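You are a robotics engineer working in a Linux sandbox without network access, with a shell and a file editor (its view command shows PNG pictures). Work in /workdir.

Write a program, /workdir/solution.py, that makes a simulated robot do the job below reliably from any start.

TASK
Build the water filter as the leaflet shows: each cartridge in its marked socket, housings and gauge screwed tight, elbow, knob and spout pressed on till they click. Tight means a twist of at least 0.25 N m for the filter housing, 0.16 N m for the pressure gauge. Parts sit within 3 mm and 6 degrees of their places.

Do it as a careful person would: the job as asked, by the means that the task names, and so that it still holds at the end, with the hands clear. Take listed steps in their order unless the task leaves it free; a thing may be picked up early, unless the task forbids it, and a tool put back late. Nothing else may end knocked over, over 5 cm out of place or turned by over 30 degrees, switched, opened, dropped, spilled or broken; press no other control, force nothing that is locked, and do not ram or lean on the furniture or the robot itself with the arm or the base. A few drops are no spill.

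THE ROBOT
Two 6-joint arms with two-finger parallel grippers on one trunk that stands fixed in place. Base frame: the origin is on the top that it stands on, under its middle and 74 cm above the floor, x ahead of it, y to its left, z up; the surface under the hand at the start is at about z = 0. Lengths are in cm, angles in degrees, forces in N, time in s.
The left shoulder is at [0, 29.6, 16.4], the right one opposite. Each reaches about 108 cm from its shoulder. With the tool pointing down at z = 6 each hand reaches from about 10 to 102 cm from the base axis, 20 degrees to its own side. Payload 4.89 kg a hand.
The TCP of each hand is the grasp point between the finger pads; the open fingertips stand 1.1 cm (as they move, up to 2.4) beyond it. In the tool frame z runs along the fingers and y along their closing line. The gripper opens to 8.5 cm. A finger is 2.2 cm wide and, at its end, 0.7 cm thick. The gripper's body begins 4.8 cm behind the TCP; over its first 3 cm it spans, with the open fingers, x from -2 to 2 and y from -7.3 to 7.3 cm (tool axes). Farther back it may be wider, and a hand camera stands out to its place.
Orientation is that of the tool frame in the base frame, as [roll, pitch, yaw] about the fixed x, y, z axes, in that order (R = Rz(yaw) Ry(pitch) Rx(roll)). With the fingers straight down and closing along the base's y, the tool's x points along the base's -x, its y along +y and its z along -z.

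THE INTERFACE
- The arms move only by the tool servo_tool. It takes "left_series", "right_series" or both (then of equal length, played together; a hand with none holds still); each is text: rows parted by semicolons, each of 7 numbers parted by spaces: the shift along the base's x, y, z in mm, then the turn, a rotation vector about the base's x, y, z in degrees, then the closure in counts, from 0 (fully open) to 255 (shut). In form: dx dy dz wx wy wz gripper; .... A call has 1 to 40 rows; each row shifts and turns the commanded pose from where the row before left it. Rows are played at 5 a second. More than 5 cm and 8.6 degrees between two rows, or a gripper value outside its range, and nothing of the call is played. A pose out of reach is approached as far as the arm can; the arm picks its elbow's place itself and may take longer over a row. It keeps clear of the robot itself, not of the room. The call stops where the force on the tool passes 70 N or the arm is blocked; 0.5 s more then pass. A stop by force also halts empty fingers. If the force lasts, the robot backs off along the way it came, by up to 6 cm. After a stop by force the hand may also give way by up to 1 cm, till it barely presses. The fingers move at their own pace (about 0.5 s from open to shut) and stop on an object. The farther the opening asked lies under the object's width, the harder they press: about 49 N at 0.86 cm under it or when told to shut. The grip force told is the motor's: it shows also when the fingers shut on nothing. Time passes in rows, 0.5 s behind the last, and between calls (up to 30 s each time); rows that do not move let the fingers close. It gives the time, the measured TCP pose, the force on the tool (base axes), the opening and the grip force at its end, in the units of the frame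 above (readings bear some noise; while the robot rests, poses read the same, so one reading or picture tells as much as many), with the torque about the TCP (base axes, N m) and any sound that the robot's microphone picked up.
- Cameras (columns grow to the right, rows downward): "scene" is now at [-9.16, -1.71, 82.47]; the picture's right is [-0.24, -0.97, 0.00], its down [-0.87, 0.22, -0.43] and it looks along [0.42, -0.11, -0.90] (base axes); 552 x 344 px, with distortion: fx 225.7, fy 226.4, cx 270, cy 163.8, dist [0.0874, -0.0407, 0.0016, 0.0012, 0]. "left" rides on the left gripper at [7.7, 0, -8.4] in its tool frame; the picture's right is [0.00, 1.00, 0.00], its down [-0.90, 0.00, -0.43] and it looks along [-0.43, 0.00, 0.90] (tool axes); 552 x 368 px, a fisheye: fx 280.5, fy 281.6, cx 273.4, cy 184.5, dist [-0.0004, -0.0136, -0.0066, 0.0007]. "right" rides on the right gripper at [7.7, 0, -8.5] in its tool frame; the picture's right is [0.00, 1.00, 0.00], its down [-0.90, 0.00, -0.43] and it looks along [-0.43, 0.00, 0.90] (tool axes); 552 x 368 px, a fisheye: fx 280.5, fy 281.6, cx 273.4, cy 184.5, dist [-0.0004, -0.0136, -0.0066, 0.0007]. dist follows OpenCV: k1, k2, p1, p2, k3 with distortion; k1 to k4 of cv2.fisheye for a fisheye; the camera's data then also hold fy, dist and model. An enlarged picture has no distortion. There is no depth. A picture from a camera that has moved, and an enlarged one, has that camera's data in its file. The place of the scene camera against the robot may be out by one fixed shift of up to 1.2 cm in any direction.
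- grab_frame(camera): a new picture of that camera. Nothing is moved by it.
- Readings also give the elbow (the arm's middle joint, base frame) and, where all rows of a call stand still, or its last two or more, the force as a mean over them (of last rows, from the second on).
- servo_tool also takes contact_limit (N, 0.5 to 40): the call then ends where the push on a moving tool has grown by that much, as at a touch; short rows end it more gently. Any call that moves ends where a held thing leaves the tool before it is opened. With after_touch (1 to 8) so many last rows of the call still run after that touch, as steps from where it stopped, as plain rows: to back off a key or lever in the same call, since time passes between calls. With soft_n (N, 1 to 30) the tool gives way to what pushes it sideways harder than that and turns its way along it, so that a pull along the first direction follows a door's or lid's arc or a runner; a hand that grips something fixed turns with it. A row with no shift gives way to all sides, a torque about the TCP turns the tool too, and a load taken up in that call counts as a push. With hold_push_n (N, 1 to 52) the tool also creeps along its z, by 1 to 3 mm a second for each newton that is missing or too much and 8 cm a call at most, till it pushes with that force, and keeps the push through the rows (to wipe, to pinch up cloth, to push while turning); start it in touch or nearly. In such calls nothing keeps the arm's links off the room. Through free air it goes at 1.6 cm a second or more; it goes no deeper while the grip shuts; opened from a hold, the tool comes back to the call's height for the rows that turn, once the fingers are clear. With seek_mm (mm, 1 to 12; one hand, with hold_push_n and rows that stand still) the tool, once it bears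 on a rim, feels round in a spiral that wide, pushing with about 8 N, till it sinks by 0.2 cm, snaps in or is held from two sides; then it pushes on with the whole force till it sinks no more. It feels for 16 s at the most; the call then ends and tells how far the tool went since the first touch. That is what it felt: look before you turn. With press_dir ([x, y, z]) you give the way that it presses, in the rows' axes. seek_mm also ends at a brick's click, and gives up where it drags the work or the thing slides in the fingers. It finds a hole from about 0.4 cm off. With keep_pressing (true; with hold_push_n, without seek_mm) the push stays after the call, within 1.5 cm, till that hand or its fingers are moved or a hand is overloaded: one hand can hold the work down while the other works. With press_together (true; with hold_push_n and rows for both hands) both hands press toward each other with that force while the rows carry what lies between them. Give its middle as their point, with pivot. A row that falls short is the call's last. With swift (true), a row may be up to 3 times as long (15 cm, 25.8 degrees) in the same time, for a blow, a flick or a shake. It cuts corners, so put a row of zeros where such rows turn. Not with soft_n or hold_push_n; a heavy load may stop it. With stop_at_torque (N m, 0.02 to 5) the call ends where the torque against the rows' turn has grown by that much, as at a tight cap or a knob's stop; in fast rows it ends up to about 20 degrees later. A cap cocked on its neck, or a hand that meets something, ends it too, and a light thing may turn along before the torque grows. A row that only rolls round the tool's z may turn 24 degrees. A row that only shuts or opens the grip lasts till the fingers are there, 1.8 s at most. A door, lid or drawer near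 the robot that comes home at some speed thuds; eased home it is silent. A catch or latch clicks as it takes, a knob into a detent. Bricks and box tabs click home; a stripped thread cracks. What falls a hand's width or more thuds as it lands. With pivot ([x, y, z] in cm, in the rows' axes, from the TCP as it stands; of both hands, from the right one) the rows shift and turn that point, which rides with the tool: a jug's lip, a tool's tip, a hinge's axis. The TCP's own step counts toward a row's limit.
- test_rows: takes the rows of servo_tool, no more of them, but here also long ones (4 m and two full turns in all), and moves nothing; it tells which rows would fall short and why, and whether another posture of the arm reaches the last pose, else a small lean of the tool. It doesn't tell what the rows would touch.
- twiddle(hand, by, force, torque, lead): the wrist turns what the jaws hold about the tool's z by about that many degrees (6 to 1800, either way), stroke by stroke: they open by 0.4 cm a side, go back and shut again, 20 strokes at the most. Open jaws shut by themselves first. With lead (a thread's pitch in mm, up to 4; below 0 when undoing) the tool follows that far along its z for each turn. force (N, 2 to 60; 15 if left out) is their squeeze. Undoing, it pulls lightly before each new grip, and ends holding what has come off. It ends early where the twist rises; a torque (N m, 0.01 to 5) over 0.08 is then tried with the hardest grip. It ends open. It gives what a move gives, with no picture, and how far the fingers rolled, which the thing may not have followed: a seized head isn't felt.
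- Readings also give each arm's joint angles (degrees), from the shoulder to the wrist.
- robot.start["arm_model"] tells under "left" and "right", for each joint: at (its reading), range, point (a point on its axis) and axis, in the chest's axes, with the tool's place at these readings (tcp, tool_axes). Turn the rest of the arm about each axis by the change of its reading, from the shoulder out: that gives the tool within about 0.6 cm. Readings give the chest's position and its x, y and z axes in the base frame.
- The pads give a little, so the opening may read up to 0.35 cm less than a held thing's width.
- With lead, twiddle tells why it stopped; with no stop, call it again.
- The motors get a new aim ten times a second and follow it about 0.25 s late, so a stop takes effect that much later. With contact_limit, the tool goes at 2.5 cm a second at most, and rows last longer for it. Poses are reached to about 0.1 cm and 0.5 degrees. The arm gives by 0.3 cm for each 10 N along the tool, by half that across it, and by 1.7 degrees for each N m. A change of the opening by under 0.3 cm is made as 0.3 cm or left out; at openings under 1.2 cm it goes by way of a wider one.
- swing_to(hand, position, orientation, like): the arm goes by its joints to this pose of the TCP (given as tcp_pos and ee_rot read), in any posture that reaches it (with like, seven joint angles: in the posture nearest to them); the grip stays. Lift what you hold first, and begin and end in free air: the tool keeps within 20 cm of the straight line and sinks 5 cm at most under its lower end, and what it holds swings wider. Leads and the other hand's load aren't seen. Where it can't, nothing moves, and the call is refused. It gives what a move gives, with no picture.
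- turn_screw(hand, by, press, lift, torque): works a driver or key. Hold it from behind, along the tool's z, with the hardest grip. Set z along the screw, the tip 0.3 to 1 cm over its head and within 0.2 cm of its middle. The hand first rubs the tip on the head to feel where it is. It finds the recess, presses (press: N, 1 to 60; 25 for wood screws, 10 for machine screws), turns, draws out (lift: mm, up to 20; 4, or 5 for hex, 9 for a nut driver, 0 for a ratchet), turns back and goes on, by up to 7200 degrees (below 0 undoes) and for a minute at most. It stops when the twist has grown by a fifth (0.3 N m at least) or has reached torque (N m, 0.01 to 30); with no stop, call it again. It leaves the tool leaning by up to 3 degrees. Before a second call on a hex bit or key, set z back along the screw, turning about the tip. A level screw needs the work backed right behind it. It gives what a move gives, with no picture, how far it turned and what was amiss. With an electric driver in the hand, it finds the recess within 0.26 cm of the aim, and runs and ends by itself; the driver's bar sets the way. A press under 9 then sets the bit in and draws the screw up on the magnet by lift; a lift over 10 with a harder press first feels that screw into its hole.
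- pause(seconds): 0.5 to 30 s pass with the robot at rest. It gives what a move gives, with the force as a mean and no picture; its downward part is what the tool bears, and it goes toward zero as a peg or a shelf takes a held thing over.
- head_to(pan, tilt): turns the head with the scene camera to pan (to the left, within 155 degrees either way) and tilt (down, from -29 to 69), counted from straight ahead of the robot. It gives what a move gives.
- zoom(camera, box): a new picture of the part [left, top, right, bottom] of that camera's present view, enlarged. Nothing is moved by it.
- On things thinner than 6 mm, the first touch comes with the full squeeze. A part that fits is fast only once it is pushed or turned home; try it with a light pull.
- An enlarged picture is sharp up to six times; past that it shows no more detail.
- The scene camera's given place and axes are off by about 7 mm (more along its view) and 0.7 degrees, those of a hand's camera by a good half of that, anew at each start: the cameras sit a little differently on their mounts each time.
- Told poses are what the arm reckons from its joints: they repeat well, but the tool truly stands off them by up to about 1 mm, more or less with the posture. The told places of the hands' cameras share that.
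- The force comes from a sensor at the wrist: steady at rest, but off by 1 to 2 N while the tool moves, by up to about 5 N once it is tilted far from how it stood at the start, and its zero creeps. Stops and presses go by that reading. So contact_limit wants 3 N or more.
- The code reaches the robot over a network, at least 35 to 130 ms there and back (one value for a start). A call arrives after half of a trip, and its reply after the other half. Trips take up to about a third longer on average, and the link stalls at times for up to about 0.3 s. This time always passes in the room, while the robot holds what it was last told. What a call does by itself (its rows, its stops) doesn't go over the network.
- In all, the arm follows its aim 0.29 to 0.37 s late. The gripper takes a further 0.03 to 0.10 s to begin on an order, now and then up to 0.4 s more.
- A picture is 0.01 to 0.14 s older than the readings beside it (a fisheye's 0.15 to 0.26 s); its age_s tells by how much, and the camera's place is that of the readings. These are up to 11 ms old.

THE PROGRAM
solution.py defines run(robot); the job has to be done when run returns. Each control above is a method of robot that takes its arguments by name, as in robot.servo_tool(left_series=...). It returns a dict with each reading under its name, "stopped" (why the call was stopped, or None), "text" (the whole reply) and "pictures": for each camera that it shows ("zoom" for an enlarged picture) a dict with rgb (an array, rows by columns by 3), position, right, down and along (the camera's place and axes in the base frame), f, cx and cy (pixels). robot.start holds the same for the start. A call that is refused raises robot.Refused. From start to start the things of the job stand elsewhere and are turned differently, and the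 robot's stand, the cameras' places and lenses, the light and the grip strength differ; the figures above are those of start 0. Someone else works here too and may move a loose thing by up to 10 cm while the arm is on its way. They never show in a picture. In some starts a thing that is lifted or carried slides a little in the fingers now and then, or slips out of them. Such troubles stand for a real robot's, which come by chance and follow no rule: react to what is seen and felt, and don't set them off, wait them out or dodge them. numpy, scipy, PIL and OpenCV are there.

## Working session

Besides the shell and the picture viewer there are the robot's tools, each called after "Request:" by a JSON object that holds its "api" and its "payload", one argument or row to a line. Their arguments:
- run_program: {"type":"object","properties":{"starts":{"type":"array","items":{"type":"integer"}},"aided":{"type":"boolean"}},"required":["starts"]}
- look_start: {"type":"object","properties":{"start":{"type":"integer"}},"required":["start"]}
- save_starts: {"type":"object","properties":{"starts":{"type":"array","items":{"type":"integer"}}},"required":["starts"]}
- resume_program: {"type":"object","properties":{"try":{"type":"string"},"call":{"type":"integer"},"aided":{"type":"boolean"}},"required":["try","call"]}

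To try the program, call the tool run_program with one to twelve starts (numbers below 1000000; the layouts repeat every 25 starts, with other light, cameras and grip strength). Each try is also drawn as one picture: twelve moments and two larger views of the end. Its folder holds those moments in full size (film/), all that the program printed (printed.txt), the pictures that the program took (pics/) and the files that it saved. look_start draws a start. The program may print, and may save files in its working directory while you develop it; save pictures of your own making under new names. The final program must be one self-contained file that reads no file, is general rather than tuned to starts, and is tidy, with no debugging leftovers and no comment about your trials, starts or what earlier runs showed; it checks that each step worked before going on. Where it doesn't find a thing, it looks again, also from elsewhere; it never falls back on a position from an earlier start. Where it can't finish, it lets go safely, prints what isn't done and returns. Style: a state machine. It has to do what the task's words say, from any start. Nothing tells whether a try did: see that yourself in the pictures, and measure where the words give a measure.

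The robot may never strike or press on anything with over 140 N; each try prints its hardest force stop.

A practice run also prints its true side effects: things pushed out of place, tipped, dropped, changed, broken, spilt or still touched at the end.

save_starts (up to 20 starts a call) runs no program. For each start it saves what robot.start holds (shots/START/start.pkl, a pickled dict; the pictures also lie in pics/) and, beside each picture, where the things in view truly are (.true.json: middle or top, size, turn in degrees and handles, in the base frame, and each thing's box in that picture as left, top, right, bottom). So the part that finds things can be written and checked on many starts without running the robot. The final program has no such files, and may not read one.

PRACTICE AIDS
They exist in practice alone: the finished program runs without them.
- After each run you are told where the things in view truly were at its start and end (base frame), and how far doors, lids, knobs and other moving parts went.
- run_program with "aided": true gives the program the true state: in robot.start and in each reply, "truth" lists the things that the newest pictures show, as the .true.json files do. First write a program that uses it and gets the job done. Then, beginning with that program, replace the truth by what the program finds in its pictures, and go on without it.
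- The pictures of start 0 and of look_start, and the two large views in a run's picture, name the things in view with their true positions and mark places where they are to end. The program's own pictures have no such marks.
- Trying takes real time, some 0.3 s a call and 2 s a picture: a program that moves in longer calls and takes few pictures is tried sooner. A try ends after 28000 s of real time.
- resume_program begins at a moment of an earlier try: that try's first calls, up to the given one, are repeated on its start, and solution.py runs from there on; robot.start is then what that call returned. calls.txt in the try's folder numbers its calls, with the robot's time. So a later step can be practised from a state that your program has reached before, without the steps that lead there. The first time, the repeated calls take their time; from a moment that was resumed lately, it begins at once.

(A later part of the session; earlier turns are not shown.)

```bash
cd /workdir; cat src/head* src/a_geometry.py src/b_z_parts.py src/c_arms.py
```

```text
import contextlib
import functools
import itertools

import cv2
import numpy as np
from scipy import ndimage
from scipy.spatial.distance import cdist
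from scipy.spatial.transform import Rotation
# ----------------------------------------------------------------------------
# Poses: 4 x 4 matrices, lengths in cm, angles in degrees
# ----------------------------------------------------------------------------
EX, EY, EZ = np.eye(3)
FLIP = np.diag([-1.0, 1.0, -1.0])  # the tool with its fingers straight down


def norm(v):
    return float(np.linalg.norm(v))


def unit(v):
    v = np.asarray(v, float)
    return v / (np.linalg.norm(v, axis=-1, keepdims=True) + 1e-12)


def rot(vector):
    """Rotation matrix of a rotation vector."""
    return cv2.Rodrigues(np.radians(np.asarray(vector, float)))[0]


def rotvec(R):
    return Rotation.from_matrix(R).as_rotvec(degrees=True)


def angle_between(a, b):
    return float(np.degrees(np.arccos(np.clip(unit(a) @ unit(b), -1, 1))))


def rot_between(a, b):
    """The shortest rotation that takes direction a to direction b."""
    axis = np.cross(a, b)
    return rot(unit(axis if norm(axis) > 1e-9 else across(a)) * angle_between(a, b))


def across(a):
    """Some unit vector at right angles to a."""
    return unit(np.cross(a, EZ if abs(unit(a)[2]) < 0.9 else EX))


def heading(degrees):
    return np.array([np.cos(np.radians(degrees)), np.sin(np.radians(degrees)), 0.0])


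def yaw_of(v):
    return float(np.degrees(np.arctan2(v[1], v[0])))


def wrap(degrees):
    return (degrees + 180.0) % 360.0 - 180.0


def pose(position=(0, 0, 0), R=None):
    T = np.eye(4)
    T[:3, 3] = position
    if R is not None:
        T[:3, :3] = R
    return T


def frame(position, z, y):
    """The pose whose z axis is z and whose y axis is as near to y as can be."""
    z = unit(z)
    x = unit(np.cross(y, z))
    return pose(position, np.column_stack([x, np.cross(z, x), z]))


def inv(T):
    return pose(-T[:3, :3].T @ T[:3, 3], T[:3, :3].T)


def apply(T, points):
    return np.asarray(points, float) @ T[:3, :3].T + T[:3, 3]


def shifted(T, shift):
    return pose(T[:3, 3] + shift, T[:3, :3])


def turned(T, vector, about=None):
    """T turned by a rotation vector about a point (its own origin if none is given)."""
    about = T[:3, 3] if about is None else np.asarray(about, float)
    R = rot(vector)
    return pose(about + R @ (T[:3, 3] - about), R @ T[:3, :3])


def twist(six):
    return pose(six[:3], rot(six[3:]))


def difference(A, B):
    """Shift and rotation vector that lead from A to B."""
    return B[:3, 3] - A[:3, 3], rotvec(B[:3, :3] @ A[:3, :3].T)


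def between(A, B, count):
    """Poses on the straight way from A (left out) to B."""
    shift, turn = difference(A, B)
    return [pose(A[:3, 3] + shift * k / count, rot(turn * k / count) @ A[:3, :3]) for k in range(1, count + 1)]




# ----------------------------------------------------------------------------
# The kit: every part has its origin at its foot, z along its axis, x to its side arm
# ----------------------------------------------------------------------------
PLATE = 3.0
COLLARS = [(-8.4, 2.8), (0.0, 2.8), (8.4, 2.8)]
PORT_IN, PORT_BAR, PORT_TAP, PORT_OUT = (-10.8, -4.4), (-4.2, -4.4), (4.2, -4.4), (10.8, -4.4)


def turned_part(profile, material):
    return Shape().lathe([0, 0, 0], EZ, profile, material)


def base_shape():
    shape = Shape().box([0, 0, 1.45], [13.47, 6.97, 1.45], "white")
    shape.mark([-2.87, -1.0, PLATE], 0.53, "black").mark([5.55, -1.0, PLATE], 0.53, "green")
    for collar in COLLARS:
        shape.lathe([*collar, 0], EZ, [(2.34, PLATE), (2.34, 4.38), (2.26, 4.5), (2.05, 4.5), (2.05, 3.0),
                                       (0.5, 3.0), (0.5, 4.1), (0.4, 4.2), (0, 4.2)], "grey")
    shape.lathe([*PORT_IN, 0], EZ, [(1.1, PLATE), (1.1, 4.5), (0.82, 4.5), (0.66, 4.3, "hole"), (0.66, 3), (0, 3)], "grey")
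    shape.lathe([*PORT_BAR, 0], EZ, [(0.5, 3.5), (0.5, 4.55), (0.4, 4.65), (0, 4.65)], "brass")
    shape.lathe([*PORT_TAP, 0], EZ, [(1.3, PLATE), (1.3, 3.7), (1.1, 3.9), (0.4, 3.9, "brass"), (0.4, 5), (0, 5)], "chrome")
    return shape.lathe([*PORT_OUT, 0], EZ, [(1.2, PLATE), (1.2, 3.7), (1, 3.9), (0.5, 3.9), (0.5, 5.3), (0, 5.3)], "chrome")


def cartridge_shape(body, caps):
    return turned_part([(0, 2, "hole"), (0.62, 2), (0.62, 0.15, caps), (0.78, 0), (1.8, 0), (1.8, 0.7), (1.75, 0.7, body),
                        (1.75, 9.3, caps), (1.8, 9.3), (1.8, 9.87), (1.67, 10), (0.78, 10), (0.62, 9.85, "hole"), (0.62, 8), (0, 8)], caps)


def elbow_shape():
    shape = turned_part([(0, 1.2), (0.62, 1.2), (0.62, 0), (1.0, 0), (1.0, 0.22, "blue"), (1.0, 0.38, "white"),
                         (1.0, 2.7), (0.7, 3.0), (0, 3.0)], "white")
    return shape.lathe([0, 0, 2.1], EX, [(0.75, 0.6), (0.75, 2.3), (0.52, 2.3, "blue"), (0.52, 2.62), (0, 2.62)], "white")


def spout_shape():
    shape = turned_part([(0, 0), (0.9, 0), (0.9, 3.1), (0.43, 3.5)], "chrome")
    bend = [(2.25 - 2.25 * np.cos(a), 0, 7.2 + 2.25 * np.sin(a)) for a in np.radians(np.arange(0, 181, 22.5))]
    shape.tube([(0, 0, 3.5), *bend, (4.5, 0, 6.1)], 0.43, "chrome")
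    return shape.lathe([4.5, 0, 0], EZ, [(0, 5.6), (0.5, 5.6), (0.5, 6.1), (0.43, 6.1)], "chrome")


def rest_shape():
    shape = Shape().box([0, 0, 0.25], [12.0, 3.4, 0.25], "wood")
    return shape.box([0, 1.35, 1.0], [12.0, 0.5, 0.5], "wood").box([0, -1.35, 1.0], [12.0, 0.5, 0.5], "wood")


def board_shape():
    shape = Shape().box([0, 0, 0.5], [14.0, 3.2, 0.5], "wood")
    for x, radius in ((-5.5, 0.5), (0, 0.4), (5.5, 0.35), (11, 0.45)):
        shape.lathe([x, 0, 1], EZ, [(radius, 0), (radius, 1.3), (0, 1.3)], "wood")
    return shape.lathe([-11, 0, 1], EZ, [(1.1, 0), (1.1, 1.3), (0.7, 1.3, "hole"), (0.7, 0), (0, 0)], "wood")


def leaflet_shape():
    return Shape().box([0, 0, 0.15], [21, 9.6, 0.15], "white").box([0, -2.1, 13.4], [21, 0.1, 15], "paper", -30)


def stand_shape():
    """The foot of the robot's camera pole."""
    shape = Shape().box([-2.2, 0, 10.2], [9.8, 2.8, 1.4], "black")
    return shape.lathe([0, 0, 0], EZ, [(5.3, 0), (5.3, 5), (4.6, 5), (4.6, 7), (3, 7), (3, 10)], "black")


SHAPES = {kind: shape.finish() for kind, shape in {
    "base": base_shape(),
    "gasket": turned_part([(2.45, 0), (2.95, 0), (2.95, 0.5), (2.45, 0.5), (2.45, 0)], "red"),
    "sediment": cartridge_shape("white", "white"),
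    "carbon": cartridge_shape("black", "slate"),
    "mineral": cartridge_shape("green", "white"),
    "housing": turned_part([(0, 9.9), (2.45, 9.9), (2.45, 8.2, "clear"), (2.45, 1.4, "blue"), (2.45, 0), (2.95, 0),
                            (2.95, 1.4), (2.75, 1.4, "clear"), (2.75, 8.2, "blue"), (2.87, 8.2), (2.87, 10.05),
                            (2.42, 10.55), (0, 10.7)], "blue"),
    "strainer": turned_part([(0, 0), (0.6, 0), (0.6, 0.25, "grey"), (0.6, 2.3, "white"), (0.6, 2.5), (0.5, 2.6), (0, 2.6)], "white"),
    "elbow": elbow_shape(),
    "gauge": turned_part([(0, 0), (0.88, 0), (0.88, 0.92, "chrome"), (1.65, 0.92), (1.9, 1.2), (1.9, 2.8), (1.72, 3.0, "white"),
                          (0, 3.0)], "brass"),
    "knob": turned_part([(0, 0), (1.18, 0), (1.18, 1.5), (1.4, 1.5), (1.4, 2.5), (1.1, 2.8), (0, 2.8)], "blue"),
    "spout": spout_shape(),
    "rest": rest_shape(),
    "board": board_shape(),
    "leaflet": leaflet_shape(),
    "stand": stand_shape(),
}.items()}


class Thing:
    """Something on the table or in a hand, at pose T."""

    def __init__(self, kind, T):
        self.kind, self.T, self.shape = kind, T, SHAPES[kind]
        self.doubt = 0.0  # how far from there it may be

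    @property
    def centre(self):
        return apply(self.T, self.shape.centre)

    def distance(self, points):
        return self.shape.distance(apply(inv(self.T), points))


TOPS = {"gasket": (0, 0.5), "sediment": (0, 10), "carbon": (0, 10), "mineral": (0, 10), "housing": (0, 10.7),
        "strainer": (0, 2.6), "elbow": (0, 3.0), "gauge": (0, 3.0), "knob": (0, 2.8), "spout": (2.25, 9.88)}  # x and z
FLATS = {"base": PLATE, "board": 1.0, "rest": 1.5}  # things that others may rest on, and how high
UPRIGHT, LYING, UPTURNED = np.eye(3), rot([90, 0, 0]), rot([180, 0, 0])
RESTS = {kind: [UPRIGHT, LYING, UPTURNED] for kind in SHAPES}  # the ways a thing can rest, the usual ones first
RESTS.update(gasket=[UPRIGHT], elbow=[rot([-90, 0, 0]) @ rot([0, 0, 6.5]), LYING @ rot([0, 0, -6.5]), UPRIGHT, UPTURNED],
             spout=[rot([94.3, 0, 0]) @ rot([0, 0, -3]), rot([-94.3, 0, 0]) @ rot([0, 0, 3])])
USUAL_RESTS = {"housing": 2}
FACING = {"leaflet": range(-120, -59, 4)}  # the leaflet stands behind the work and faces the robot
# ----------------------------------------------------------------------------
# The arms: kinematics, bodies and free paths
# ----------------------------------------------------------------------------
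HANDS = ("left", "right")
OTHER = {"left": "right", "right": "left"}
JOINT_MARGIN = 2.5


class Arm:
    """One arm. Joints are arrays [..., 6]; the left arm is the mirror image of the right."""

    SHOULDER, UPPER, FORE, ELBOW_IN, WRIST_OUT, WRIST, TOOL = 13.8, 42.5, 39.2, 13.1, 12.7, 10.0, 24.2

    def __init__(self, hand, start):
        model = start["arm_model"][hand]
        chest = pose(start["chest position"], np.array(start["chest axes"]).T)
        self.mirror = np.array([1.0, 1.0 if hand == "right" else -1.0, 1.0])
        self.root = apply(chest, model["point"][0]) * self.mirror
        self.low, self.high = np.delete(np.array(model["range"], float), 2, axis=0).T

    def chain(self, q):
        """Points and directions along the arm, and the tool's pose."""
        a = np.radians(np.asarray(q, float))[..., None]
        out = np.cos(a[..., 0, :]) * EX + np.sin(a[..., 0, :]) * EY
        side = np.cross(EZ, out)
        fore_angle = a[..., 1, :] + a[..., 2, :]
        pitch = fore_angle - a[..., 3, :]
        upper = np.sin(a[..., 1, :]) * out + np.cos(a[..., 1, :]) * EZ
        fore = np.sin(fore_angle) * out + np.cos(fore_angle) * EZ
        link = np.cos(pitch) * out - np.sin(pitch) * EZ
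        z = np.sin(a[..., 4, :]) * np.cross(side, link) + np.cos(a[..., 4, :]) * side
        x = -np.cos(a[..., 5, :]) * link - np.sin(a[..., 5, :]) * np.cross(z, link)
        shoulder = self.root + self.SHOULDER * side
        elbow = shoulder + self.UPPER * upper
        wrist1 = elbow - self.ELBOW_IN * side + self.FORE * fore
        wrist2 = wrist1 + self.WRIST_OUT * side
        wrist3 = wrist2 + self.WRIST * link
        m = self.mirror
        T = np.zeros(z.shape[:-1] + (4, 4))
        T[..., :3, 0], T[..., :3, 2] = x * m, z * m
        T[..., :3, 1], T[..., :3, 3], T[..., 3, 3] = np.cross(z * m, x * m), (wrist3 + self.TOOL * z) * m, 1
        return T, [v * m for v in (shoulder, elbow, wrist1, wrist2, wrist3, side, upper, fore, link, z)]

    def tool(self, q):
        return self.chain(q)[0]

    def solve(self, T):
        """Joints for tool poses [..., 4, 4] with the elbow up, NaN where there are none."""
        T = np.asarray(T)
        x, z = T[..., :3, 0] * self.mirror, T[..., :3, 2] * self.mirror
        wrist3 = T[..., :3, 3] * self.mirror - self.TOOL * z - self.root
        offset = self.SHOULDER - self.ELBOW_IN + self.WRIST_OUT
        with np.errstate(invalid="ignore"):
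            q1 = np.arctan2(wrist3[..., 1], wrist3[..., 0]) - np.arcsin(offset / np.hypot(wrist3[..., 0], wrist3[..., 1]))
            out = np.cos(q1)[..., None] * EX + np.sin(q1)[..., None] * EY
            side = np.cross(EZ, out)
            q5 = np.arccos(np.clip((z * side).sum(-1), -1, 1))
            link = unit(np.cross(z, side))
            pitch = np.arctan2(-link[..., 2], (link * out).sum(-1))
            wrist2 = wrist3 - self.WRIST * link
            ahead, up = (wrist2 * out).sum(-1), wrist2[..., 2]
            q3 = np.arccos((ahead ** 2 + up ** 2 - self.UPPER ** 2 - self.FORE ** 2) / (2 * self.UPPER * self.FORE))
            q2 = np.arctan2(ahead, up) - np.arctan2(self.FORE * np.sin(q3), self.UPPER + self.FORE * np.cos(q3))
            q6 = np.arctan2(-(x * np.cross(z, link)).sum(-1), -(x * link).sum(-1))
            q = np.degrees(np.stack([q1, q2, q3, q2 + q3 - pitch, q5, q6], -1))
            middle = (self.low + self.high) / 2
            q = middle + wrap(q - middle)
            return np.where(self.allows(q)[..., None], q, np.nan)

    def allows(self, q):
        inside = ((q > self.low + JOINT_MARGIN) & (q < self.high - JOINT_MARGIN)).all(-1)
        a = np.radians(q)
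        ahead = (self.UPPER * np.sin(a[..., 1]) + self.FORE * np.sin(a[..., 1] + a[..., 2])
                 + self.WRIST * np.cos(a[..., 1] + a[..., 2] - a[..., 3]))
        return inside & (q[..., 4] > 15) & (q[..., 4] < 165) & (q[..., 2] > 15) & (ahead > 12)

    def shoulder_gaps(self, swings, thing):
        """How far the shoulder's housing, which sweeps low round the arm's foot, stays off a thing."""
        if norm((thing.centre * self.mirror - self.root)[:2]) > 23 + thing.shape.reach + thing.doubt:
            return 9.0
        x, y, z = (apply(thing.T, thing.shape.skin) * self.mirror - self.root).T
        cos, sin = np.cos(np.radians(swings))[:, None], np.sin(np.radians(swings))[:, None]
        ahead, side = x * cos + y * sin, y * cos - x * sin
        return np.maximum(np.hypot(ahead, z) - 7.5, np.abs(side - 10.3) - 10.3).min(1) - thing.doubt

    def links(self, q):
        """The arm as capsules from the foot out: both ends [..., n, 3] and the radii."""
        T, (shoulder, elbow, w1, w2, w3, side, upper, fore, link, z) = self.chain(q)
        root = self.root * self.mirror + 0 * shoulder
        inner = elbow - self.ELBOW_IN * side

        def held(*point):
            return T[..., :3, :3] @ np.array(point, float) + T[..., :3, 3]

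        capsules = [
            (root - 16 * EZ, root - 10 * EZ, 7.0),
            (root - 10 * EZ, root + 2 * EZ, 6.0),
            (shoulder - 10 * side, shoulder + 2 * side, 6.0),
            (shoulder, shoulder + 40 * upper, 5.0),
            (inner + 2 * side, inner + 14 * side, 5.5),
            (inner + fore, inner + 39 * fore, 3.8),
            (w1 - 2 * side, w1 + 12 * side, 4.0),
            (w2 - link, w2 + 11 * link, 4.0),
            (w3 - 2 * z, w3 + 6 * z, 4.0),
            (held(0, 0, -18), held(0, 0, -12), 4.0),
            (held(-3.8, 0, -10.3), held(8.0, 0, -10.1), 2.5),
            (held(0, -5.4, -8), held(0, 5.4, -8), 2.1),
            (held(0, -5.6, -4.5), held(0, 5.6, -4.5), 2.0),
            (held(0, -4.4, -0.3), held(0, 4.4, -0.3), 1.8),
        ]
        a, b, radius = zip(*capsules)
        return np.stack(a, -2), np.stack(b, -2), np.array(radius)


def segment_gaps(a0, a1, b0, b1):
    """Least distances between segments; the arguments broadcast."""
    u, v, w = a1 - a0, b1 - b0, a0 - b0
    uu, vv, uv, uw, vw = (u * u).sum(-1), (v * v).sum(-1), (u * v).sum(-1), (u * w).sum(-1), (v * w).sum(-1)
    s = np.clip((uv * vw - vv * uw) / (uu * vv - uv * uv + 1e-6), 0, 1)
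    t = np.clip((uv * s + vw) / vv, 0, 1)
    s = np.clip((uv * t - uw) / uu, 0, 1)
    return np.linalg.norm(w + u * s[..., None] - v * t[..., None], axis=-1)


def fingertip(gap):
    """How far the fingertips stand beyond the TCP."""
    return min(2.42, np.sqrt(32.66 - (gap / 2 - 0.5) ** 2) - 3.22)


@functools.lru_cache(maxsize=None)
def hand_balls(gap):
    """The gripper at an opening as balls (x, y, z, radius) in the tool frame."""
    tip, half = fingertip(gap), gap / 2
    knuckle = np.array([half + 2.55, tip - 5.1])
    driver = np.array([np.interp(gap, [0, 3.5, 8.5], [5.6, 6.2, 6.3]), np.interp(gap, [0, 3.5, 8.5], [-6.4, -7.3, -8.9])])
    pad = [(0, 0), (0.7, 0)] + [(y, z) for z in (0.6, 1.2, 2.0, 2.8, 3.7) for y in (0, 1.35)]
    finger = [(x, half + y, tip - z, 0) for x in (-1.1, -0.4, 0.4, 1.1) for y, z in pad]
    for a, b, width in (([half + 0.9, tip - 3.9], knuckle, 0.75), (knuckle, driver, 0.75),
                        ([half + 0.8, tip - 4.1], [1.3, -7.9], 1.35)):
        finger += [(x, y, z, 0.7) for y, z in np.linspace(a, b, 5) for x in (-width, 0, width)]
    finger = np.array(finger)
    body = [(x, y, -6.1, 1.3) for x in (-0.7, 0.7) for y in (-1.5, 0, 1.5)]
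    body += [(0, y, z, 2.4) for y in (-2.5, 0, 2.5) for z in (-8.0, -10)]
    body += [(0, 0, z, 4.0) for z in (-12.5, -14.5, -16.5)]
    body += [(x, 0, z, 2.0) for x in (-4.2, 4.8, 7.3, 8.7) for z in (-9.6, -11)]
    return np.vstack([finger, finger * [1, -1, 1, 1], body])


@functools.lru_cache(maxsize=None)
def hand_shape(gap):
    """The gripper at an opening as boxes that hide what is behind them."""
    tip, shape = fingertip(gap), Shape().box([0, 0, -8.5], [2.1, 6.6, 3.4], "black")
    for side in (1, -1):
        shape.box([0, side * (gap / 2 + 0.68), tip - 1.85], [1.12, 0.7, 1.9], "black")
        shape.box([0, side * (gap / 2 + 2.0), tip - 5.6], [1.6, 1.9, 2.0], "black")
    return shape.finish()
```

```bash
cd /workdir; cat src/d_motion.py src/g_grips.py
```

```text
# ----------------------------------------------------------------------------
# Moving: the controls in terms of poses, and paths that keep clear of everything
# ----------------------------------------------------------------------------
OPEN = 8.5
TRAVEL_FLOOR = 9.5  # nothing of a travelling hand or its load comes within TRAVEL_ROOM of this height
TRAVEL_ROOM = 2.0
PARKS = np.array([[swing, -5.0, 90.0, 85.0, 90.0, 0.0] for swing in (-70, -115, -162)])
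STAND = Thing("stand", np.eye(4))
POLE = np.array([[0.6, 0, 11], [-9, 0, 83]]), np.array([[-12.2, 0, 76.4], [-9, 0, 84]]), np.array([1.6, 9.0])  # and the head
SELF_PAIRS = np.array([(i, j) for j, first in enumerate((5, 5, 5, 6, 9, 9, 10)) for i in range(first, 14)]).T
ARMS_APART = np.full((14, 14), 3.0)
ARMS_APART[9:, 9:], ARMS_APART[10:, 10:] = 0.0, -99.0  # the grippers are kept apart by their finer model
SWINGS = np.arange(-170.0, 171.0)
JOINT_WEIGHTS = np.array([1, 1, 0.8, 0.5, 0.4, 0.25])


class Setback(Exception):
    """A step didn't come out as it should."""


class NoWay(Setback):
    """An arm can't get somewhere; nothing has gone wrong yet."""


def moved(poses, shifts):
    """Each of the poses with its shift; the arguments broadcast."""
    poses = poses + np.zeros(np.shape(shifts)[:-1] + (4, 4))
    poses[..., :3, 3] += shifts
    return poses


class Rig:
    """The robot with its latest readings, what it holds and what stands round it."""

    def __init__(self, robot):
        self.robot = robot
        self.readings = dict(robot.start)
        self.arms = {hand: Arm(hand, robot.start) for hand in HANDS}
        self.aims = {hand: self.tool(hand) for hand in HANDS}  # the commanded poses, from which rows count
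        self.closure = {hand: 0 for hand in HANDS}
        self.load = {hand: None for hand in HANDS}  # the thing held and its pose in the tool frame
        self.came_by = {hand: [] for hand in HANDS}  # the corners of each arm's last path
        self.things = []
        self.floor = TRAVEL_FLOOR
        self.clicked = self.bumped = False
        self.random = np.random.default_rng(1)

    # --- readings ---
    def note(self, reply):
        self.readings.update(reply)
        self.clicked |= any(line.startswith("heard") and ("snap" in line or "click" in line) for line in reply["text"].splitlines())
        return reply

    def tool(self, hand):
        turn = Rotation.from_euler("xyz", self.readings[hand + "_ee_rot"], degrees=True)
        return pose(self.readings[hand + "_tcp_pos"], turn.as_matrix())

    def joints(self, hand):
        return np.delete(np.array(self.readings[hand + "_joint angles"], float), 2)

    def gap(self, hand):
        return self.readings[hand + "_finger_gap"]

    def force(self, hand):
        return np.array(self.readings[hand + "_force"], float)

    def torque(self, hand):
        return np.array(self.readings[hand + "_ft_torque"], float)

    # --- plain moves ---
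    def hold(self, hand, thing, grip):
        """Takes note that the thing is in the hand; the fingers have centred it between them."""
        off = (inv(self.tool(hand)) @ thing.T @ grip.T)[:3, 3]
        self.load[hand] = thing, pose(off * [1, 0, 1]) @ inv(grip.T)

    def play(self, hand, poses, **options):
        """Runs through the poses; an opening among them is taken up on the way. Gives the last reply."""
        for first in range(0, len(poses), 40):
            rows, last = [], self.aims[hand]
            for T in poses[first:first + 40]:
                if np.ndim(T) == 0:
                    self.closure[hand], T = int(np.clip(round(255 * (1 - T / OPEN)), 0, 255)), last
                shift, turn = difference(last, T)
                rows.append(" ".join(f"{value:.3f}" for value in (*shift * 10, *turn)) + f" {self.closure[hand]}")
                last = T
            reply = self.note(self.robot.servo_tool(**{hand + "_series": ";".join(rows)}, **options))
            shift, turn = difference(last, self.tool(hand))
            arrived = not reply["stopped"] and "hold_push_n" not in options and norm(shift) < 0.2 and norm(turn) < 0.8
            self.aims[hand] = shifted(last, shift / 2) if arrived else self.tool(hand)
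            if self.load[hand]:
                thing, in_hand = self.load[hand]
                thing.T = self.tool(hand) @ in_hand
                if "left the tool" in (reply["stopped"] or ""):
                    self.load[hand] = None
                    raise Setback(f"the {thing.kind} slipped out of the {hand} hand")
            if reply["stopped"] or "out of reach" in reply["text"]:
                break
        return reply

    def line(self, hand, goal, step=2.0, **options):
        """Moves straight to a pose, by so many cm a row."""
        shift, turn = difference(self.tool(hand), goal)
        count = int(max(norm(shift) / step, norm(turn) / 8)) + 1
        return self.play(hand, between(self.tool(hand), goal, count), **options)

    def stand(self, hand, count=1, **options):
        return self.play(hand, [self.aims[hand]] * count, **options)

    def jaws(self, hand, gap):
        return self.play(hand, [gap])

    def short_of(self, hand, goal):
        return norm(difference(self.tool(hand), goal)[0])

    def settle(self, hand, goal):
        """Works off what is left of the way to a pose in free air. The arm ignores tiny steps, so it hops there."""
        for _ in range(3):
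            shift, turn = difference(self.tool(hand), goal)
            if norm(shift[:2]) < 0.05 and abs(shift[2]) < 0.15 and norm(turn) < 0.7:
                return
            self.play(hand, between(self.tool(hand), shifted(goal, 0.3 * EZ), int(max(norm(shift), norm(turn) / 6)) + 1) + [goal])
        if self.short_of(hand, goal) > 0.3:
            raise Setback(f"the {hand} hand can't get to where it is to be")

    def feel(self, hand, goal, step=0.5, limit=5.0):
        """Moves straight to a pose, but stops at a touch. Tells whether there was one."""
        return bool(self.line(hand, goal, step, contact_limit=limit)["stopped"])

    def ease(self, hand, unloaded):
        """Takes the strain out of the arm, so that it doesn't spring when it lets go."""
        for _ in range(3):
            T, strain = self.aims[hand], self.force(hand) - unloaded
            if norm(strain) < 3.5:
                break
            give = 0.015 * (strain + T[:3, 2] * (strain @ T[:3, 2]))
            self.play(hand, [turned(shifted(T, give), self.torque(hand) * 1.2)])

    # --- room to move ---
    def balls(self, gap, load):
        balls = hand_balls(round(gap, 1))
        if load:
            skin = apply(load[1], load[0].shape.skin)
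            balls = np.vstack([balls, np.column_stack([skin, np.full(len(skin), 0.1)])])
        return balls

    def standing(self, skip=()):
        """The things that are in no hand."""
        held = [load[0] for load in self.load.values() if load]
        return [thing for thing in self.things if thing not in skip and thing not in held]

    def room_for(self, points, radii, skip=(), floor=0.0):
        """The least gap between sets of balls [m, n, 3] and the things or the table."""
        gaps = points[..., 2] - floor - radii
        radii = np.broadcast_to(radii, gaps.shape)
        for thing in (STAND, *self.standing(skip)):
            near = np.linalg.norm(points - thing.centre, axis=-1) - radii < thing.shape.reach + 3
            if near.any():
                gaps[near] = np.minimum(gaps[near], thing.distance(points[near]) - radii[near])
        return gaps.min(-1)

    def swing(self, hand):
        """The range of the first joint over which the shoulder's housing meets none of the things."""
        arm, now = self.arms[hand], self.joints(hand)[0]
        gaps = np.full(len(SWINGS), 9.0)
        for thing in self.standing():
            gaps = np.minimum(gaps, arm.shoulder_gaps(SWINGS, thing))
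        blocked = SWINGS[gaps < min(0.5, np.interp(now, SWINGS, gaps) - 0.1)]
        return max([-180, *blocked[blocked < now]]), min([180, *blocked[blocked > now]])

    def cramps(self, thing):
        """Whether a thing stands within the sweep of a shoulder."""
        return any(np.min(arm.shoulder_gaps(SWINGS, thing)) < 0.5 for arm in self.arms.values())

    def parks(self, hand):
        """Joints at which the arm is out of the way, from near to far."""
        parks = PARKS.copy()
        parks[:, 0] = np.maximum(parks[:, 0], self.swing(hand)[0] + 1)
        return parks

    def aside(self, hand):
        """The joints of the other arm once it has made all the way it can."""
        return self.joints(OTHER[hand]) if self.load[OTHER[hand]] else self.parks(OTHER[hand])[-1]

    def arm_margin(self, hand, Q, other):
        """How much farther than needed the arm's links stay off the robot, the table and the things at joints Q [m, 6]."""
        arm, (low, high) = self.arms[hand], self.swing(hand)
        a, b, r = arm.links(Q)
        c, d, _ = self.arms[OTHER[hand]].links(other)
        i, j = SELF_PAIRS
        shares = np.linspace(0, 1, 7)[:, None, None, None]
        points = (a[:, 3:9] + shares * (b - a)[:, 3:9]).transpose(1, 0, 2, 3).reshape(len(Q), -1, 3)
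        margins = [
            segment_gaps(a[:, i], b[:, i], a[:, j], b[:, j]) - r[i] - r[j] - 3.7,
            segment_gaps(a[:, 3:, None], b[:, 3:, None], POLE[0], POLE[1]) - r[3:, None] - POLE[2] - 2,
            segment_gaps(a[:, :, None], b[:, :, None], c[:, None], d[:, None]) - r[:, None] - r - ARMS_APART,
            self.room_for(points[:, 1:], np.tile(r[3:9], 7)[1:]) - 2,
            72 - b[..., 0] - np.maximum(b[..., 2] - 52, 0),  # a wall stands ahead, with a shelf high up
            np.minimum(105 - np.abs(b[..., 1]), 60 + b[..., 0]),
        ]
        margin = np.min([margin.reshape(len(Q), -1).min(1) for margin in margins], 0)
        return np.where(arm.allows(Q) & (Q[:, 0] > low) & (Q[:, 0] < high), margin, -99.0)

    def room(self, hand, Q, gap=None, load="held", skip=(), floor=0.0, other=None, margin=0.0):
        """How far the hand with its load stays off everything at joints Q [m, 6]; -inf where the arm can't be.

        The other arm counts as it stands, or at the joints given. The arm's links are to keep the margin."""
        Q = np.atleast_2d(Q)
        other = np.broadcast_to(self.joints(OTHER[hand]) if other is None else other, Q.shape)
        load = self.load[hand] if isinstance(load, str) else load
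        room = np.full(len(Q), -np.inf)
        good = np.flatnonzero(np.isfinite(Q + other).all(1))
        if len(good):
            good = good[self.arm_margin(hand, Q[good], other[good]) > np.broadcast_to(margin, len(Q))[good]]
        if len(good):
            mine = self.balls(self.gap(hand) if gap is None else gap, load)
            T = self.arms[hand].tool(Q[good])
            points = mine[:, :3] @ T[:, :3, :3].transpose(0, 2, 1) + T[:, None, :3, 3]
            room[good] = self.room_for(points, mine[:, 3], (*skip, load and load[0]), floor)
            their_load = self.load[OTHER[hand]]
            theirs = self.balls(self.gap(OTHER[hand]), their_load if their_load and their_load[0] not in skip else None)
            for k, spots, their_tool in zip(good, points, self.arms[OTHER[hand]].tool(other[good])):
                if norm(spots.mean(0) - their_tool[:3, 3]) < 32:
                    gaps = cdist(spots, apply(their_tool, theirs[:, :3])) - mine[:, 3:] - theirs[:, 3]
                    room[k] = min(room[k], gaps.min())
        return room

    # --- free paths ---
    def joint_path(self, hand, goal):
        """Corners of a clear path in joint space from the present joints, or None."""
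        start = self.joints(hand)
        ends = np.array([start, goal])
        pinch = min(self.arm_margin(hand, start[None], self.joints(OTHER[hand])[None])[0] - 0.3, 0)
        at_ends = self.room(hand, ends, margin=pinch)
        needed, floor = min(TRAVEL_ROOM, at_ends.clip(0.4).min() - 0.2), self.floor
        while floor > 0 and (self.room(hand, ends, floor=floor, margin=pinch) < np.minimum(needed, at_ends)).any():
            floor -= 1.0

        def free(a, b):
            """The share of the way from a to b that is clear."""
            shares = np.linspace(0, 1, int(np.abs((b - a) * JOINT_WEIGHTS).max() / 1.5) + 2)[1:]
            Q = a + shares[:, None] * (b - a)
            gone = np.abs(Q - start).max(1)
            bad = (self.room(hand, Q, floor=max(floor, 0), margin=pinch * (gone < 25)) < needed) & (gone > 2.5)
            return 1.0 if not bad.any() else max(0.0, shares[bad.argmax()] - 2 * shares[0])

        def branch(tree, k):
            return [] if k is None else branch(tree, tree[k][1]) + [tree[k][0]]

        def grow(tree, toward, most):
            k = int(np.argmin([norm((q - toward) * JOINT_WEIGHTS) for q, _ in tree]))
            q = tree[k][0]
            toward = q + (toward - q) * min(1.0, most / (np.abs(toward - q).max() + 1e-9))
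            share = free(q, toward)
            if share > 0.1:
                tree.append((q + share * (toward - q), k))
            return share

        if free(start, goal) == 1:
            return [start, goal]
        trees = [(start, None)], [(goal, None)]
        for corner in self.came_by[hand][-2::-1]:
            grow(trees[0], corner, 999)
        for attempt in range(200):
            mine, theirs = trees[::1 if attempt % 2 else -1]
            share = self.random.random()
            aim = start + share * (goal - start) + self.random.normal(size=6) * (12 + attempt / 5) - [0, 12, 15, 27, 0, 0]
            if grow(mine, aim, 40) > 0.1 and grow(theirs, mine[-1][0], 999) == 1:
                path = branch(trees[0], len(trees[0]) - 1) + branch(trees[1], len(trees[1]) - 1)[::-1][1:]
                short = [path[0]]
                while len(path) > 1:
                    path = path[next(k for k in range(len(path) - 1, 0, -1) if k == 1 or free(path[0], path[k]) == 1):]
                    short.append(path[0])
                return short
        return None

    def path_poses(self, hand, corners):
        """Rows along a joint path, gentle at each corner."""
        poses = []
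        for a, b in zip(corners, corners[1:]):
            T = self.arms[hand].tool(np.linspace(a, b, 61))
            steps = [max(norm(shift) / 4.2, norm(turn) / 7.5) for shift, turn in map(difference, T, T[1:])]
            length = np.concatenate([[0], np.cumsum(np.maximum(steps, np.abs(b - a).max() / 600))])
            count = int(length[-1]) + 1
            marks = np.append(np.linspace(0, length[-1], 2 * count + 1)[1::2], length[-1])
            poses += list(self.arms[hand].tool(a + np.interp(marks, length, np.linspace(0, 1, 61))[:, None] * (b - a)))
        return poses

    def make_way(self, hand, Q, farther=0, berth=0.0, stay=False):
        """Parks the other arm as far out as it takes for this one to stand at all the joints Q, or if within a berth.

        If the other arm is hemmed in, this one lets it out, unless it has to stay."""
< truncated lines 294-316 >
...the arm to six joint angles, by a clear path."""
        target = goal if goal.ndim == 2 else self.arms[hand].tool(goal)
        joints = self.arms[hand].solve(target)
        if not self.room(hand, joints, other=self.aside(hand))[0] > 0:
            raise NoWay(f"the {hand} hand has no room where it is to go")
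        for attempt in range(3):
            if np.abs(joints - self.joints(hand)).max() < 0.3:
                return
            if not polite:
                self.make_way(hand, joints, attempt)
            corners = self.joint_path(hand, joints) if self.room(hand, joints)[0] > 0 else None
            if corners:
                self.came_by[hand] = corners
                reply = self.play(hand, self.path_poses(hand, corners)[:-1] + [target])
                if reply["stopped"]:
                    self.bumped = True
                    raise Setback(f"the {hand} hand was stopped on its way: {reply['stopped']}")
                if self.short_of(hand, target) < 0.5:
                    return
        raise NoWay(f"the {hand} arm finds no way")

    def lane(self, hand, T, away, other):
        """Poses on a straight line out from T, up to where the hand is free to travel."""
        poses = moved(T, np.arange(0, 24, 1.0)[:, None] * away)
        Q = self.arms[hand].solve(poses)
        room = self.room(hand, Q, floor=self.floor, other=other)
        possible = np.isfinite(room) & (np.abs(Q[:, 5] - Q[0, 5]) < 90)
        count = int(np.cumprod(possible[1:]).sum()) + 1
        free = np.flatnonzero(room[:count] > TRAVEL_ROOM + 0.3)
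        return poses[:free[0] + 1 if len(free) else count]

    def approach(self, hand, T, away):
        """Travels to the outer end of the lane that leads to a pose, with the other arm clear of all of it."""
        poses = self.lane(hand, T, away, self.aside(hand))
        self.make_way(hand, self.arms[hand].solve(poses), berth=8.0)
        self.travel(hand, poses[-1])

    def withdraw(self, hand, away, least=0.0):
        """Leaves by a straight line, till the hand is free to travel."""
        start = shifted(self.tool(hand), least * away)
        self.make_way(hand, self.arms[hand].solve(self.lane(hand, start, away, self.aside(hand))), stay=True)
        self.line(hand, self.lane(hand, start, away, None)[-1], 1.5)


# ----------------------------------------------------------------------------
# The steps of the leaflet, the ways to hold each part, and the choice among them
# ----------------------------------------------------------------------------
class Step:
    """A part, its place on the base, the heights of its foot there and how it is made fast.

    From the rim on it may meet the base; below entered it is in its seat; at home it is all the way down."""

    def __init__(self, kind, spot, rim, entered, home, fastening, yaw=0.0, tight=None):
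        self.kind, self.spot, self.rim, self.entered, self.home = kind, spot, rim, entered, home
        self.fastening, self.yaw, self.tight = fastening, yaw, tight

    def seat(self, base, height):
        return base.T @ twist([*self.spot, height, 0, 0, self.yaw])

    def top(self, base):
        """The part's highest point when it is home."""
        x, z = TOPS[self.kind]
        return apply(self.seat(base, self.home), [x, 0, z])


STEPS = [
    *[Step("gasket", collar, 4.5, 4.7, 3.0, "strip down") for collar in COLLARS],
    *[Step(kind, collar, 4.5, 4.15, 3.0, "press") for kind, collar in zip(("sediment", "carbon", "mineral"), COLLARS)],
    *[Step("housing", collar, 4.5, 4.42, 3.47, "screw", tight=0.25) for collar in COLLARS],
    Step("strainer", PORT_IN, 4.5, 4.2, 3.0, "press"),
    Step("elbow", PORT_IN, 5.6, 5.5, 4.5, "click", yaw=180.0),
    Step("gauge", PORT_BAR, 4.65, 4.45, 3.6, "screw", tight=0.16),
    Step("knob", PORT_TAP, 5.0, 4.95, 3.8, "click"),
    Step("spout", PORT_OUT, 5.3, 5.2, 3.9, "click"),
]

# For each way of coming at a part: its width there, the height of the hold on it, and how far the fingertips pass that.
HOLDS = {
    "gasket": {"top": (0.67, 0.25, 0.2)},
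    **{kind: {"top": (3.6, 9.0, 1.5), "side": (3.5, 4.5, 1.2)} for kind in ("sediment", "carbon", "mineral")},
    "housing": {"top": (5.74, 9.2, 0.9), "side": (5.5, 4.5, 1.3), "foot": (5.9, 0.7, 1.3)},
    "strainer": {"top": (1.2, 2.2, 0.5), "side": (1.2, 0.0, 0.3)},
    "elbow": {"top": (2.0, 2.1, 0.6), "side": (2.0, -0.1, 0.45), "foot": (2.0, 0.5, 0.5)},
    "gauge": {"top": (3.8, 2.0, 0.7), "side": (3.8, 1.3, 1.2), "foot": (3.8, 1.6, 0.6)},
    "knob": {"top": (2.8, 2.0, 0.8), "side": (2.8, 1.4, 0.8), "foot": (2.8, 1.7, 0.5)},
    "spout": {"top": (0.86, 4.6, 0.85), "side": (1.8, 1.2, 0.5)},
}
OFF_AXIS = {("gasket", "top"): (0, 2.6), ("elbow", "top"): (0.4, 0)}  # the limp gasket is pinched by its wall
WAYS = {"top": [(-EZ, EY)], "side": [(EY, EX), (-EY, EX)], "foot": [(EZ, EX)]}  # fingers' direction and closing line
LEANS = (0, 12, -12, 22, -22, 32, -32, 45, -45)  # about the closing line
HANDOVER_COST, ASIDE_COST = 40.0, 400.0


class Grip:
    """A way to hold a part: T is the tool's pose in the part's frame."""

    def __init__(self, T, width, way, lean):
        pinch = width < 0.7
        self.T, self.width, self.way = T, width, way
        self.cost = lean * lean / 25 + 100 * (pinch and lean != 0)
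        self.opening = 1.6 if pinch else width + 1.6
        self.squeeze = 0.35 if pinch else max(width - 1.0, 0.0)

    def points(self, gap):
        """The hand's balls in the part's frame, here and on its straight way in."""
        balls = hand_balls(round(gap, 1))
        spots = [apply(self.T, balls[:, :3] - back * EZ) for back in (0, 1, 2, 4)]
        return np.vstack(spots), np.tile(balls[:, 3], len(spots))


@functools.lru_cache(maxsize=None)
def grips(kind):
    """The ways to hold a kind of part in which the hand doesn't run into it, the plainest first."""
    found = []
    for way, (width, height, depth) in HOLDS[kind].items():
        point = np.array([*OFF_AXIS.get((kind, way), (0, 0)), height])
        for (fingers, closing), sign, lean in itertools.product(WAYS[way], (1, -1), LEANS):
            R = rot(lean * closing)
            z, tip = R @ fingers, point + depth * R @ fingers
            if kind == "gasket" and lean:  # only the pads' lower corners get down to it
                tip = point + depth * fingers + 0.22 / np.tan(np.radians(lean)) * EX - 1.1 * np.sign(lean) * R[:, 0]
            grip = Grip(frame(tip - fingertip(width) * z, z, sign * closing), width, way, lean)
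            spots, radii = grip.points(grip.opening)
            if abs(lean) < 40 if kind == "gasket" else (SHAPES[kind].distance(spots) > radii - 0.1).all():
                found.append(grip)
    return sorted(found, key=lambda grip: grip.cost)


def hands_fit(given, taken):
    """Whether one hand can take a part by one grip while the other holds it by another, and the other can then leave."""
    for still, moving in ((given, taken), (taken, given)):
        spots, radii = moving.points(moving.opening)
        if (hand_shape(round(still.width, 1)).distance(apply(inv(still.T), spots)) < radii + 0.1).any():
            return False
    return angle_between(given.T[:3, 2], taken.T[:3, 2]) > 60


def spins(shape):
    """The turns about its axis that leave a part the same."""
    return np.array([twist([0, 0, 0, 0, 0, yaw]) for yaw in range(0, 360, 15 if shape.round else 360)])


class Planner:
    def __init__(self, rig):
        self.rig = rig

    def costs(self, hand, poses, away, gap, skip=()):
        """How awkward each pose of the hand is, with the straight way out of it; inf where it can't be."""
        rig, arm = self.rig, self.rig.arms[hand]
        Q = arm.solve(poses)
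        cost = np.maximum(np.abs(Q[:, 5]) - 120, 0) / 3 + np.abs(Q[:, 4] - 90) / 10 + np.abs(Q[:, 2] - 100) / 6
        cost, away = np.nan_to_num(cost, nan=np.inf), np.broadcast_to(away, (len(poses), 3))
        for distance, least, ample in ((0.5, 0.25, 1.2), (0, 0, 0), (4, 0.3, 1.5), (10, 0.5, 2.5)):
            live = np.flatnonzero(np.isfinite(cost))
            there = arm.solve(moved(poses[live], distance * away[live]))
            room = rig.room(hand, there, gap, None, skip, other=rig.parks(OTHER[hand])[-1])
            cost[live] += np.where(room > least, 30 * np.maximum(ample - room.clip(0), 0), np.inf)
        return cost

    def mount(self, hand, thing, T, gap, step, base):
        """The cost of mounting a part that the hand holds at T in the part's frame, and the best spin for it."""
        turns = spins(thing.shape)
        height = (step.rim if step.fastening == "strip down" else step.home) + 0.4
        cost = self.costs(hand, step.seat(base, height) @ turns @ T, EZ, gap, [thing])
        if step.fastening == "screw":
            cost = cost + np.minimum(np.roll(cost, 3), 200) / 2
        return cost.min(), turns[cost.argmin()]

    def pick(self, thing, step=None, base=None):
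        """The hand, the grip and the part's pose to take it by, and whether that leads on to the step's seat."""
        @functools.lru_cache(maxsize=None)
        def mounting(hand, grip):
            return self.mount(hand, thing, grip.T, grip.opening, step, base)[0] if grip.way == "top" else np.inf

        def onward(hand, grip):
            cost = min(mounting(hand, grip), ASIDE_COST)
            for taken in grips(thing.kind):
                if HANDOVER_COST + taken.cost < cost and taken.way == "top" and hands_fit(grip, taken):
                    cost = min(cost, HANDOVER_COST + taken.cost + mounting(OTHER[hand], taken))
            return cost

        best, choice = np.inf, None
        level = thing.shape.round and thing.T[2, 2] ** 2 < 0.5
        parts = (frame(thing.T[:3, 3], thing.T[:3, 2], EZ) if level else thing.T) @ spins(thing.shape)
        for grip, hand in itertools.product(grips(thing.kind), HANDS):
            poses = parts @ grip.T
            slant = np.degrees(np.arccos(np.clip(-poses[:, 2, 2], -1, 1)))
            cost = grip.cost + slant / 2 + 150 * np.abs(poses[:, 2, 1]) + self.rig.short_of(hand, thing.T) / 8
            live = np.flatnonzero((slant < 50) & (cost < best))
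            if len(live):
                cost = cost[live] + self.costs(hand, poses[live], -poses[live, :3, 2], grip.opening, [thing])
                if cost.min() < best:
                    rest = onward(hand, grip) if step else ASIDE_COST
                    if cost.min() + rest < best:
                        best, choice = cost.min() + rest, (hand, grip, parts[live[cost.argmin()]], rest < ASIDE_COST)
        return choice

    def open_spots(self, near, skip):
        """Spots in the middle of the table, how far the next thing is from each, and how far they are from a point."""
        spots = np.mgrid[16:53:4, -40:41:4, 1:2].reshape(3, -1).T.astype(float)
        free = np.min([thing.distance(spots) for thing in (STAND, *self.rig.standing(skip))], 0)
        return spots - EZ, free, np.linalg.norm((spots - near)[:, :2], axis=1)

    def meeting(self, giver, given, step, base):
        """The other hand's grip and the part's pose for a handover: low over open table, both hands leaning down."""
        rig, taker = self.rig, OTHER[giver]
        thing, in_hand = rig.load[giver]
        options = [(taken.cost + self.mount(taker, thing, taken.T, taken.opening, step, base)[0], k, taken)
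                   for k, taken in enumerate(grips(thing.kind)) if taken.way == "top" and hands_fit(given, taken)]
        spots, free, far = self.open_spots(np.array([32.0, 0, 0]), [thing])
        spot_costs = far / 3 + 2 * np.maximum(12 - free, 0) + 2 * np.maximum(14 - base.distance(spots), 0)
        for cost, _, taken in sorted(options):
            if cost == np.inf:
                break
            u, v = given.T[:3, 2], taken.T[:3, 2]
            local = frame(thing.shape.centre, unit(u + v) if norm(u + v) > 0.3 else given.T[:3, 1], u - v)
            toward = 90 if giver == "right" else -90
            ways = list(itertools.product((18, 23, 30), range(-60, 61, 20), (0, -20, 20)))
            turns = np.array([frame(z * EZ, -EZ, heading(toward + yaw)) @ twist([0, 0, 0, tip, 0, 0]) for z, yaw, tip in ways])
            parts = moved(turns @ inv(local), spots[:, None]).reshape(-1, 4, 4)
            mine, theirs = rig.arms[giver].solve(parts @ inv(in_hand)), rig.arms[taker].solve(parts @ taken.T)
            costs = (spot_costs[:, None] + np.abs(ways) @ [1.5, 0.1, 0.3]).ravel()
            for Q in (mine, theirs):
                costs += np.maximum(np.abs(Q[:, 5]) - 150, 0) + np.maximum(np.abs(Q[:, 4] - 90) - 50, 0)
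            order = np.argsort(costs)[:np.isfinite(costs).sum()]
            for batch in np.array_split(order, len(order) // 100 + 1)[:40]:
                for back in (0, 7):
                    there = rig.arms[taker].solve(parts[batch] @ taken.T @ pose(-back * EZ))
                    batch = batch[rig.arm_margin(taker, there, mine[batch]) > 0.5] if len(batch) else batch
                for hand, Q, other in ((giver, mine, rig.parks(taker)[-1]), (taker, theirs, rig.parks(giver)[-1])):
                    load = rig.load[hand]
                    batch = batch[rig.room(hand, Q[batch], load=load, floor=rig.floor, other=other) > TRAVEL_ROOM + 0.5]
                if len(batch):
                    return taken, parts[batch[0]]
        raise Setback(f"the hands can't meet to pass on the {thing.kind}")

    def resting_place(self, hand, gap):
        """A pose in which the held part rests on open table, out of the shoulders' way."""
        rig = self.rig
        thing, in_hand = rig.load[hand]
        spots, free, far = self.open_spots(np.array([34.0, 0, 0]), [thing])
        roots = np.min([np.linalg.norm((spots - arm.root * arm.mirror)[:, :2], axis=1) for arm in rig.arms.values()], 0)
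        costs = far / 2 + 6 * np.maximum(thing.shape.reach + 5 - free, 0) + 1000 * ((roots < 26) | (free < thing.shape.reach))
        T = rested(thing.kind, turned(thing.T, rotvec(rot_between(rig.tool(hand)[:3, 2], -EZ))), [])
        T[:2, 3] -= apply(T, thing.shape.centre)[:2]
        best = np.argsort(costs)[:30]
        parts = moved(np.array([turned(T, yaw * EZ, (0, 0, 0)) for yaw in range(0, 360, 45)]), spots[best, None])
        parts = parts.reshape(-1, 4, 4)
        costs = np.repeat(costs[best], 8) + self.costs(hand, moved(parts, 0.2 * EZ) @ inv(in_hand), EZ, gap, [thing])
        if costs.min() >= 1000:
            raise Setback(f"there is no place to put down the {thing.kind}")
        return parts[costs.argmin()]

    def upright(self, point, gap, hands, skip):
        """A hand and its costs for standing straight over a point at each of 24 yaws."""
        poses = np.array([pose(point, rot(yaw * EZ) @ FLIP) for yaw in range(0, 360, 15)])
        for hand in hands:
            costs = self.costs(hand, poses, EZ, gap, skip)
            if costs.min() < np.inf:
                return hand, poses, costs
        raise Setback("neither hand can stand over the part")
```

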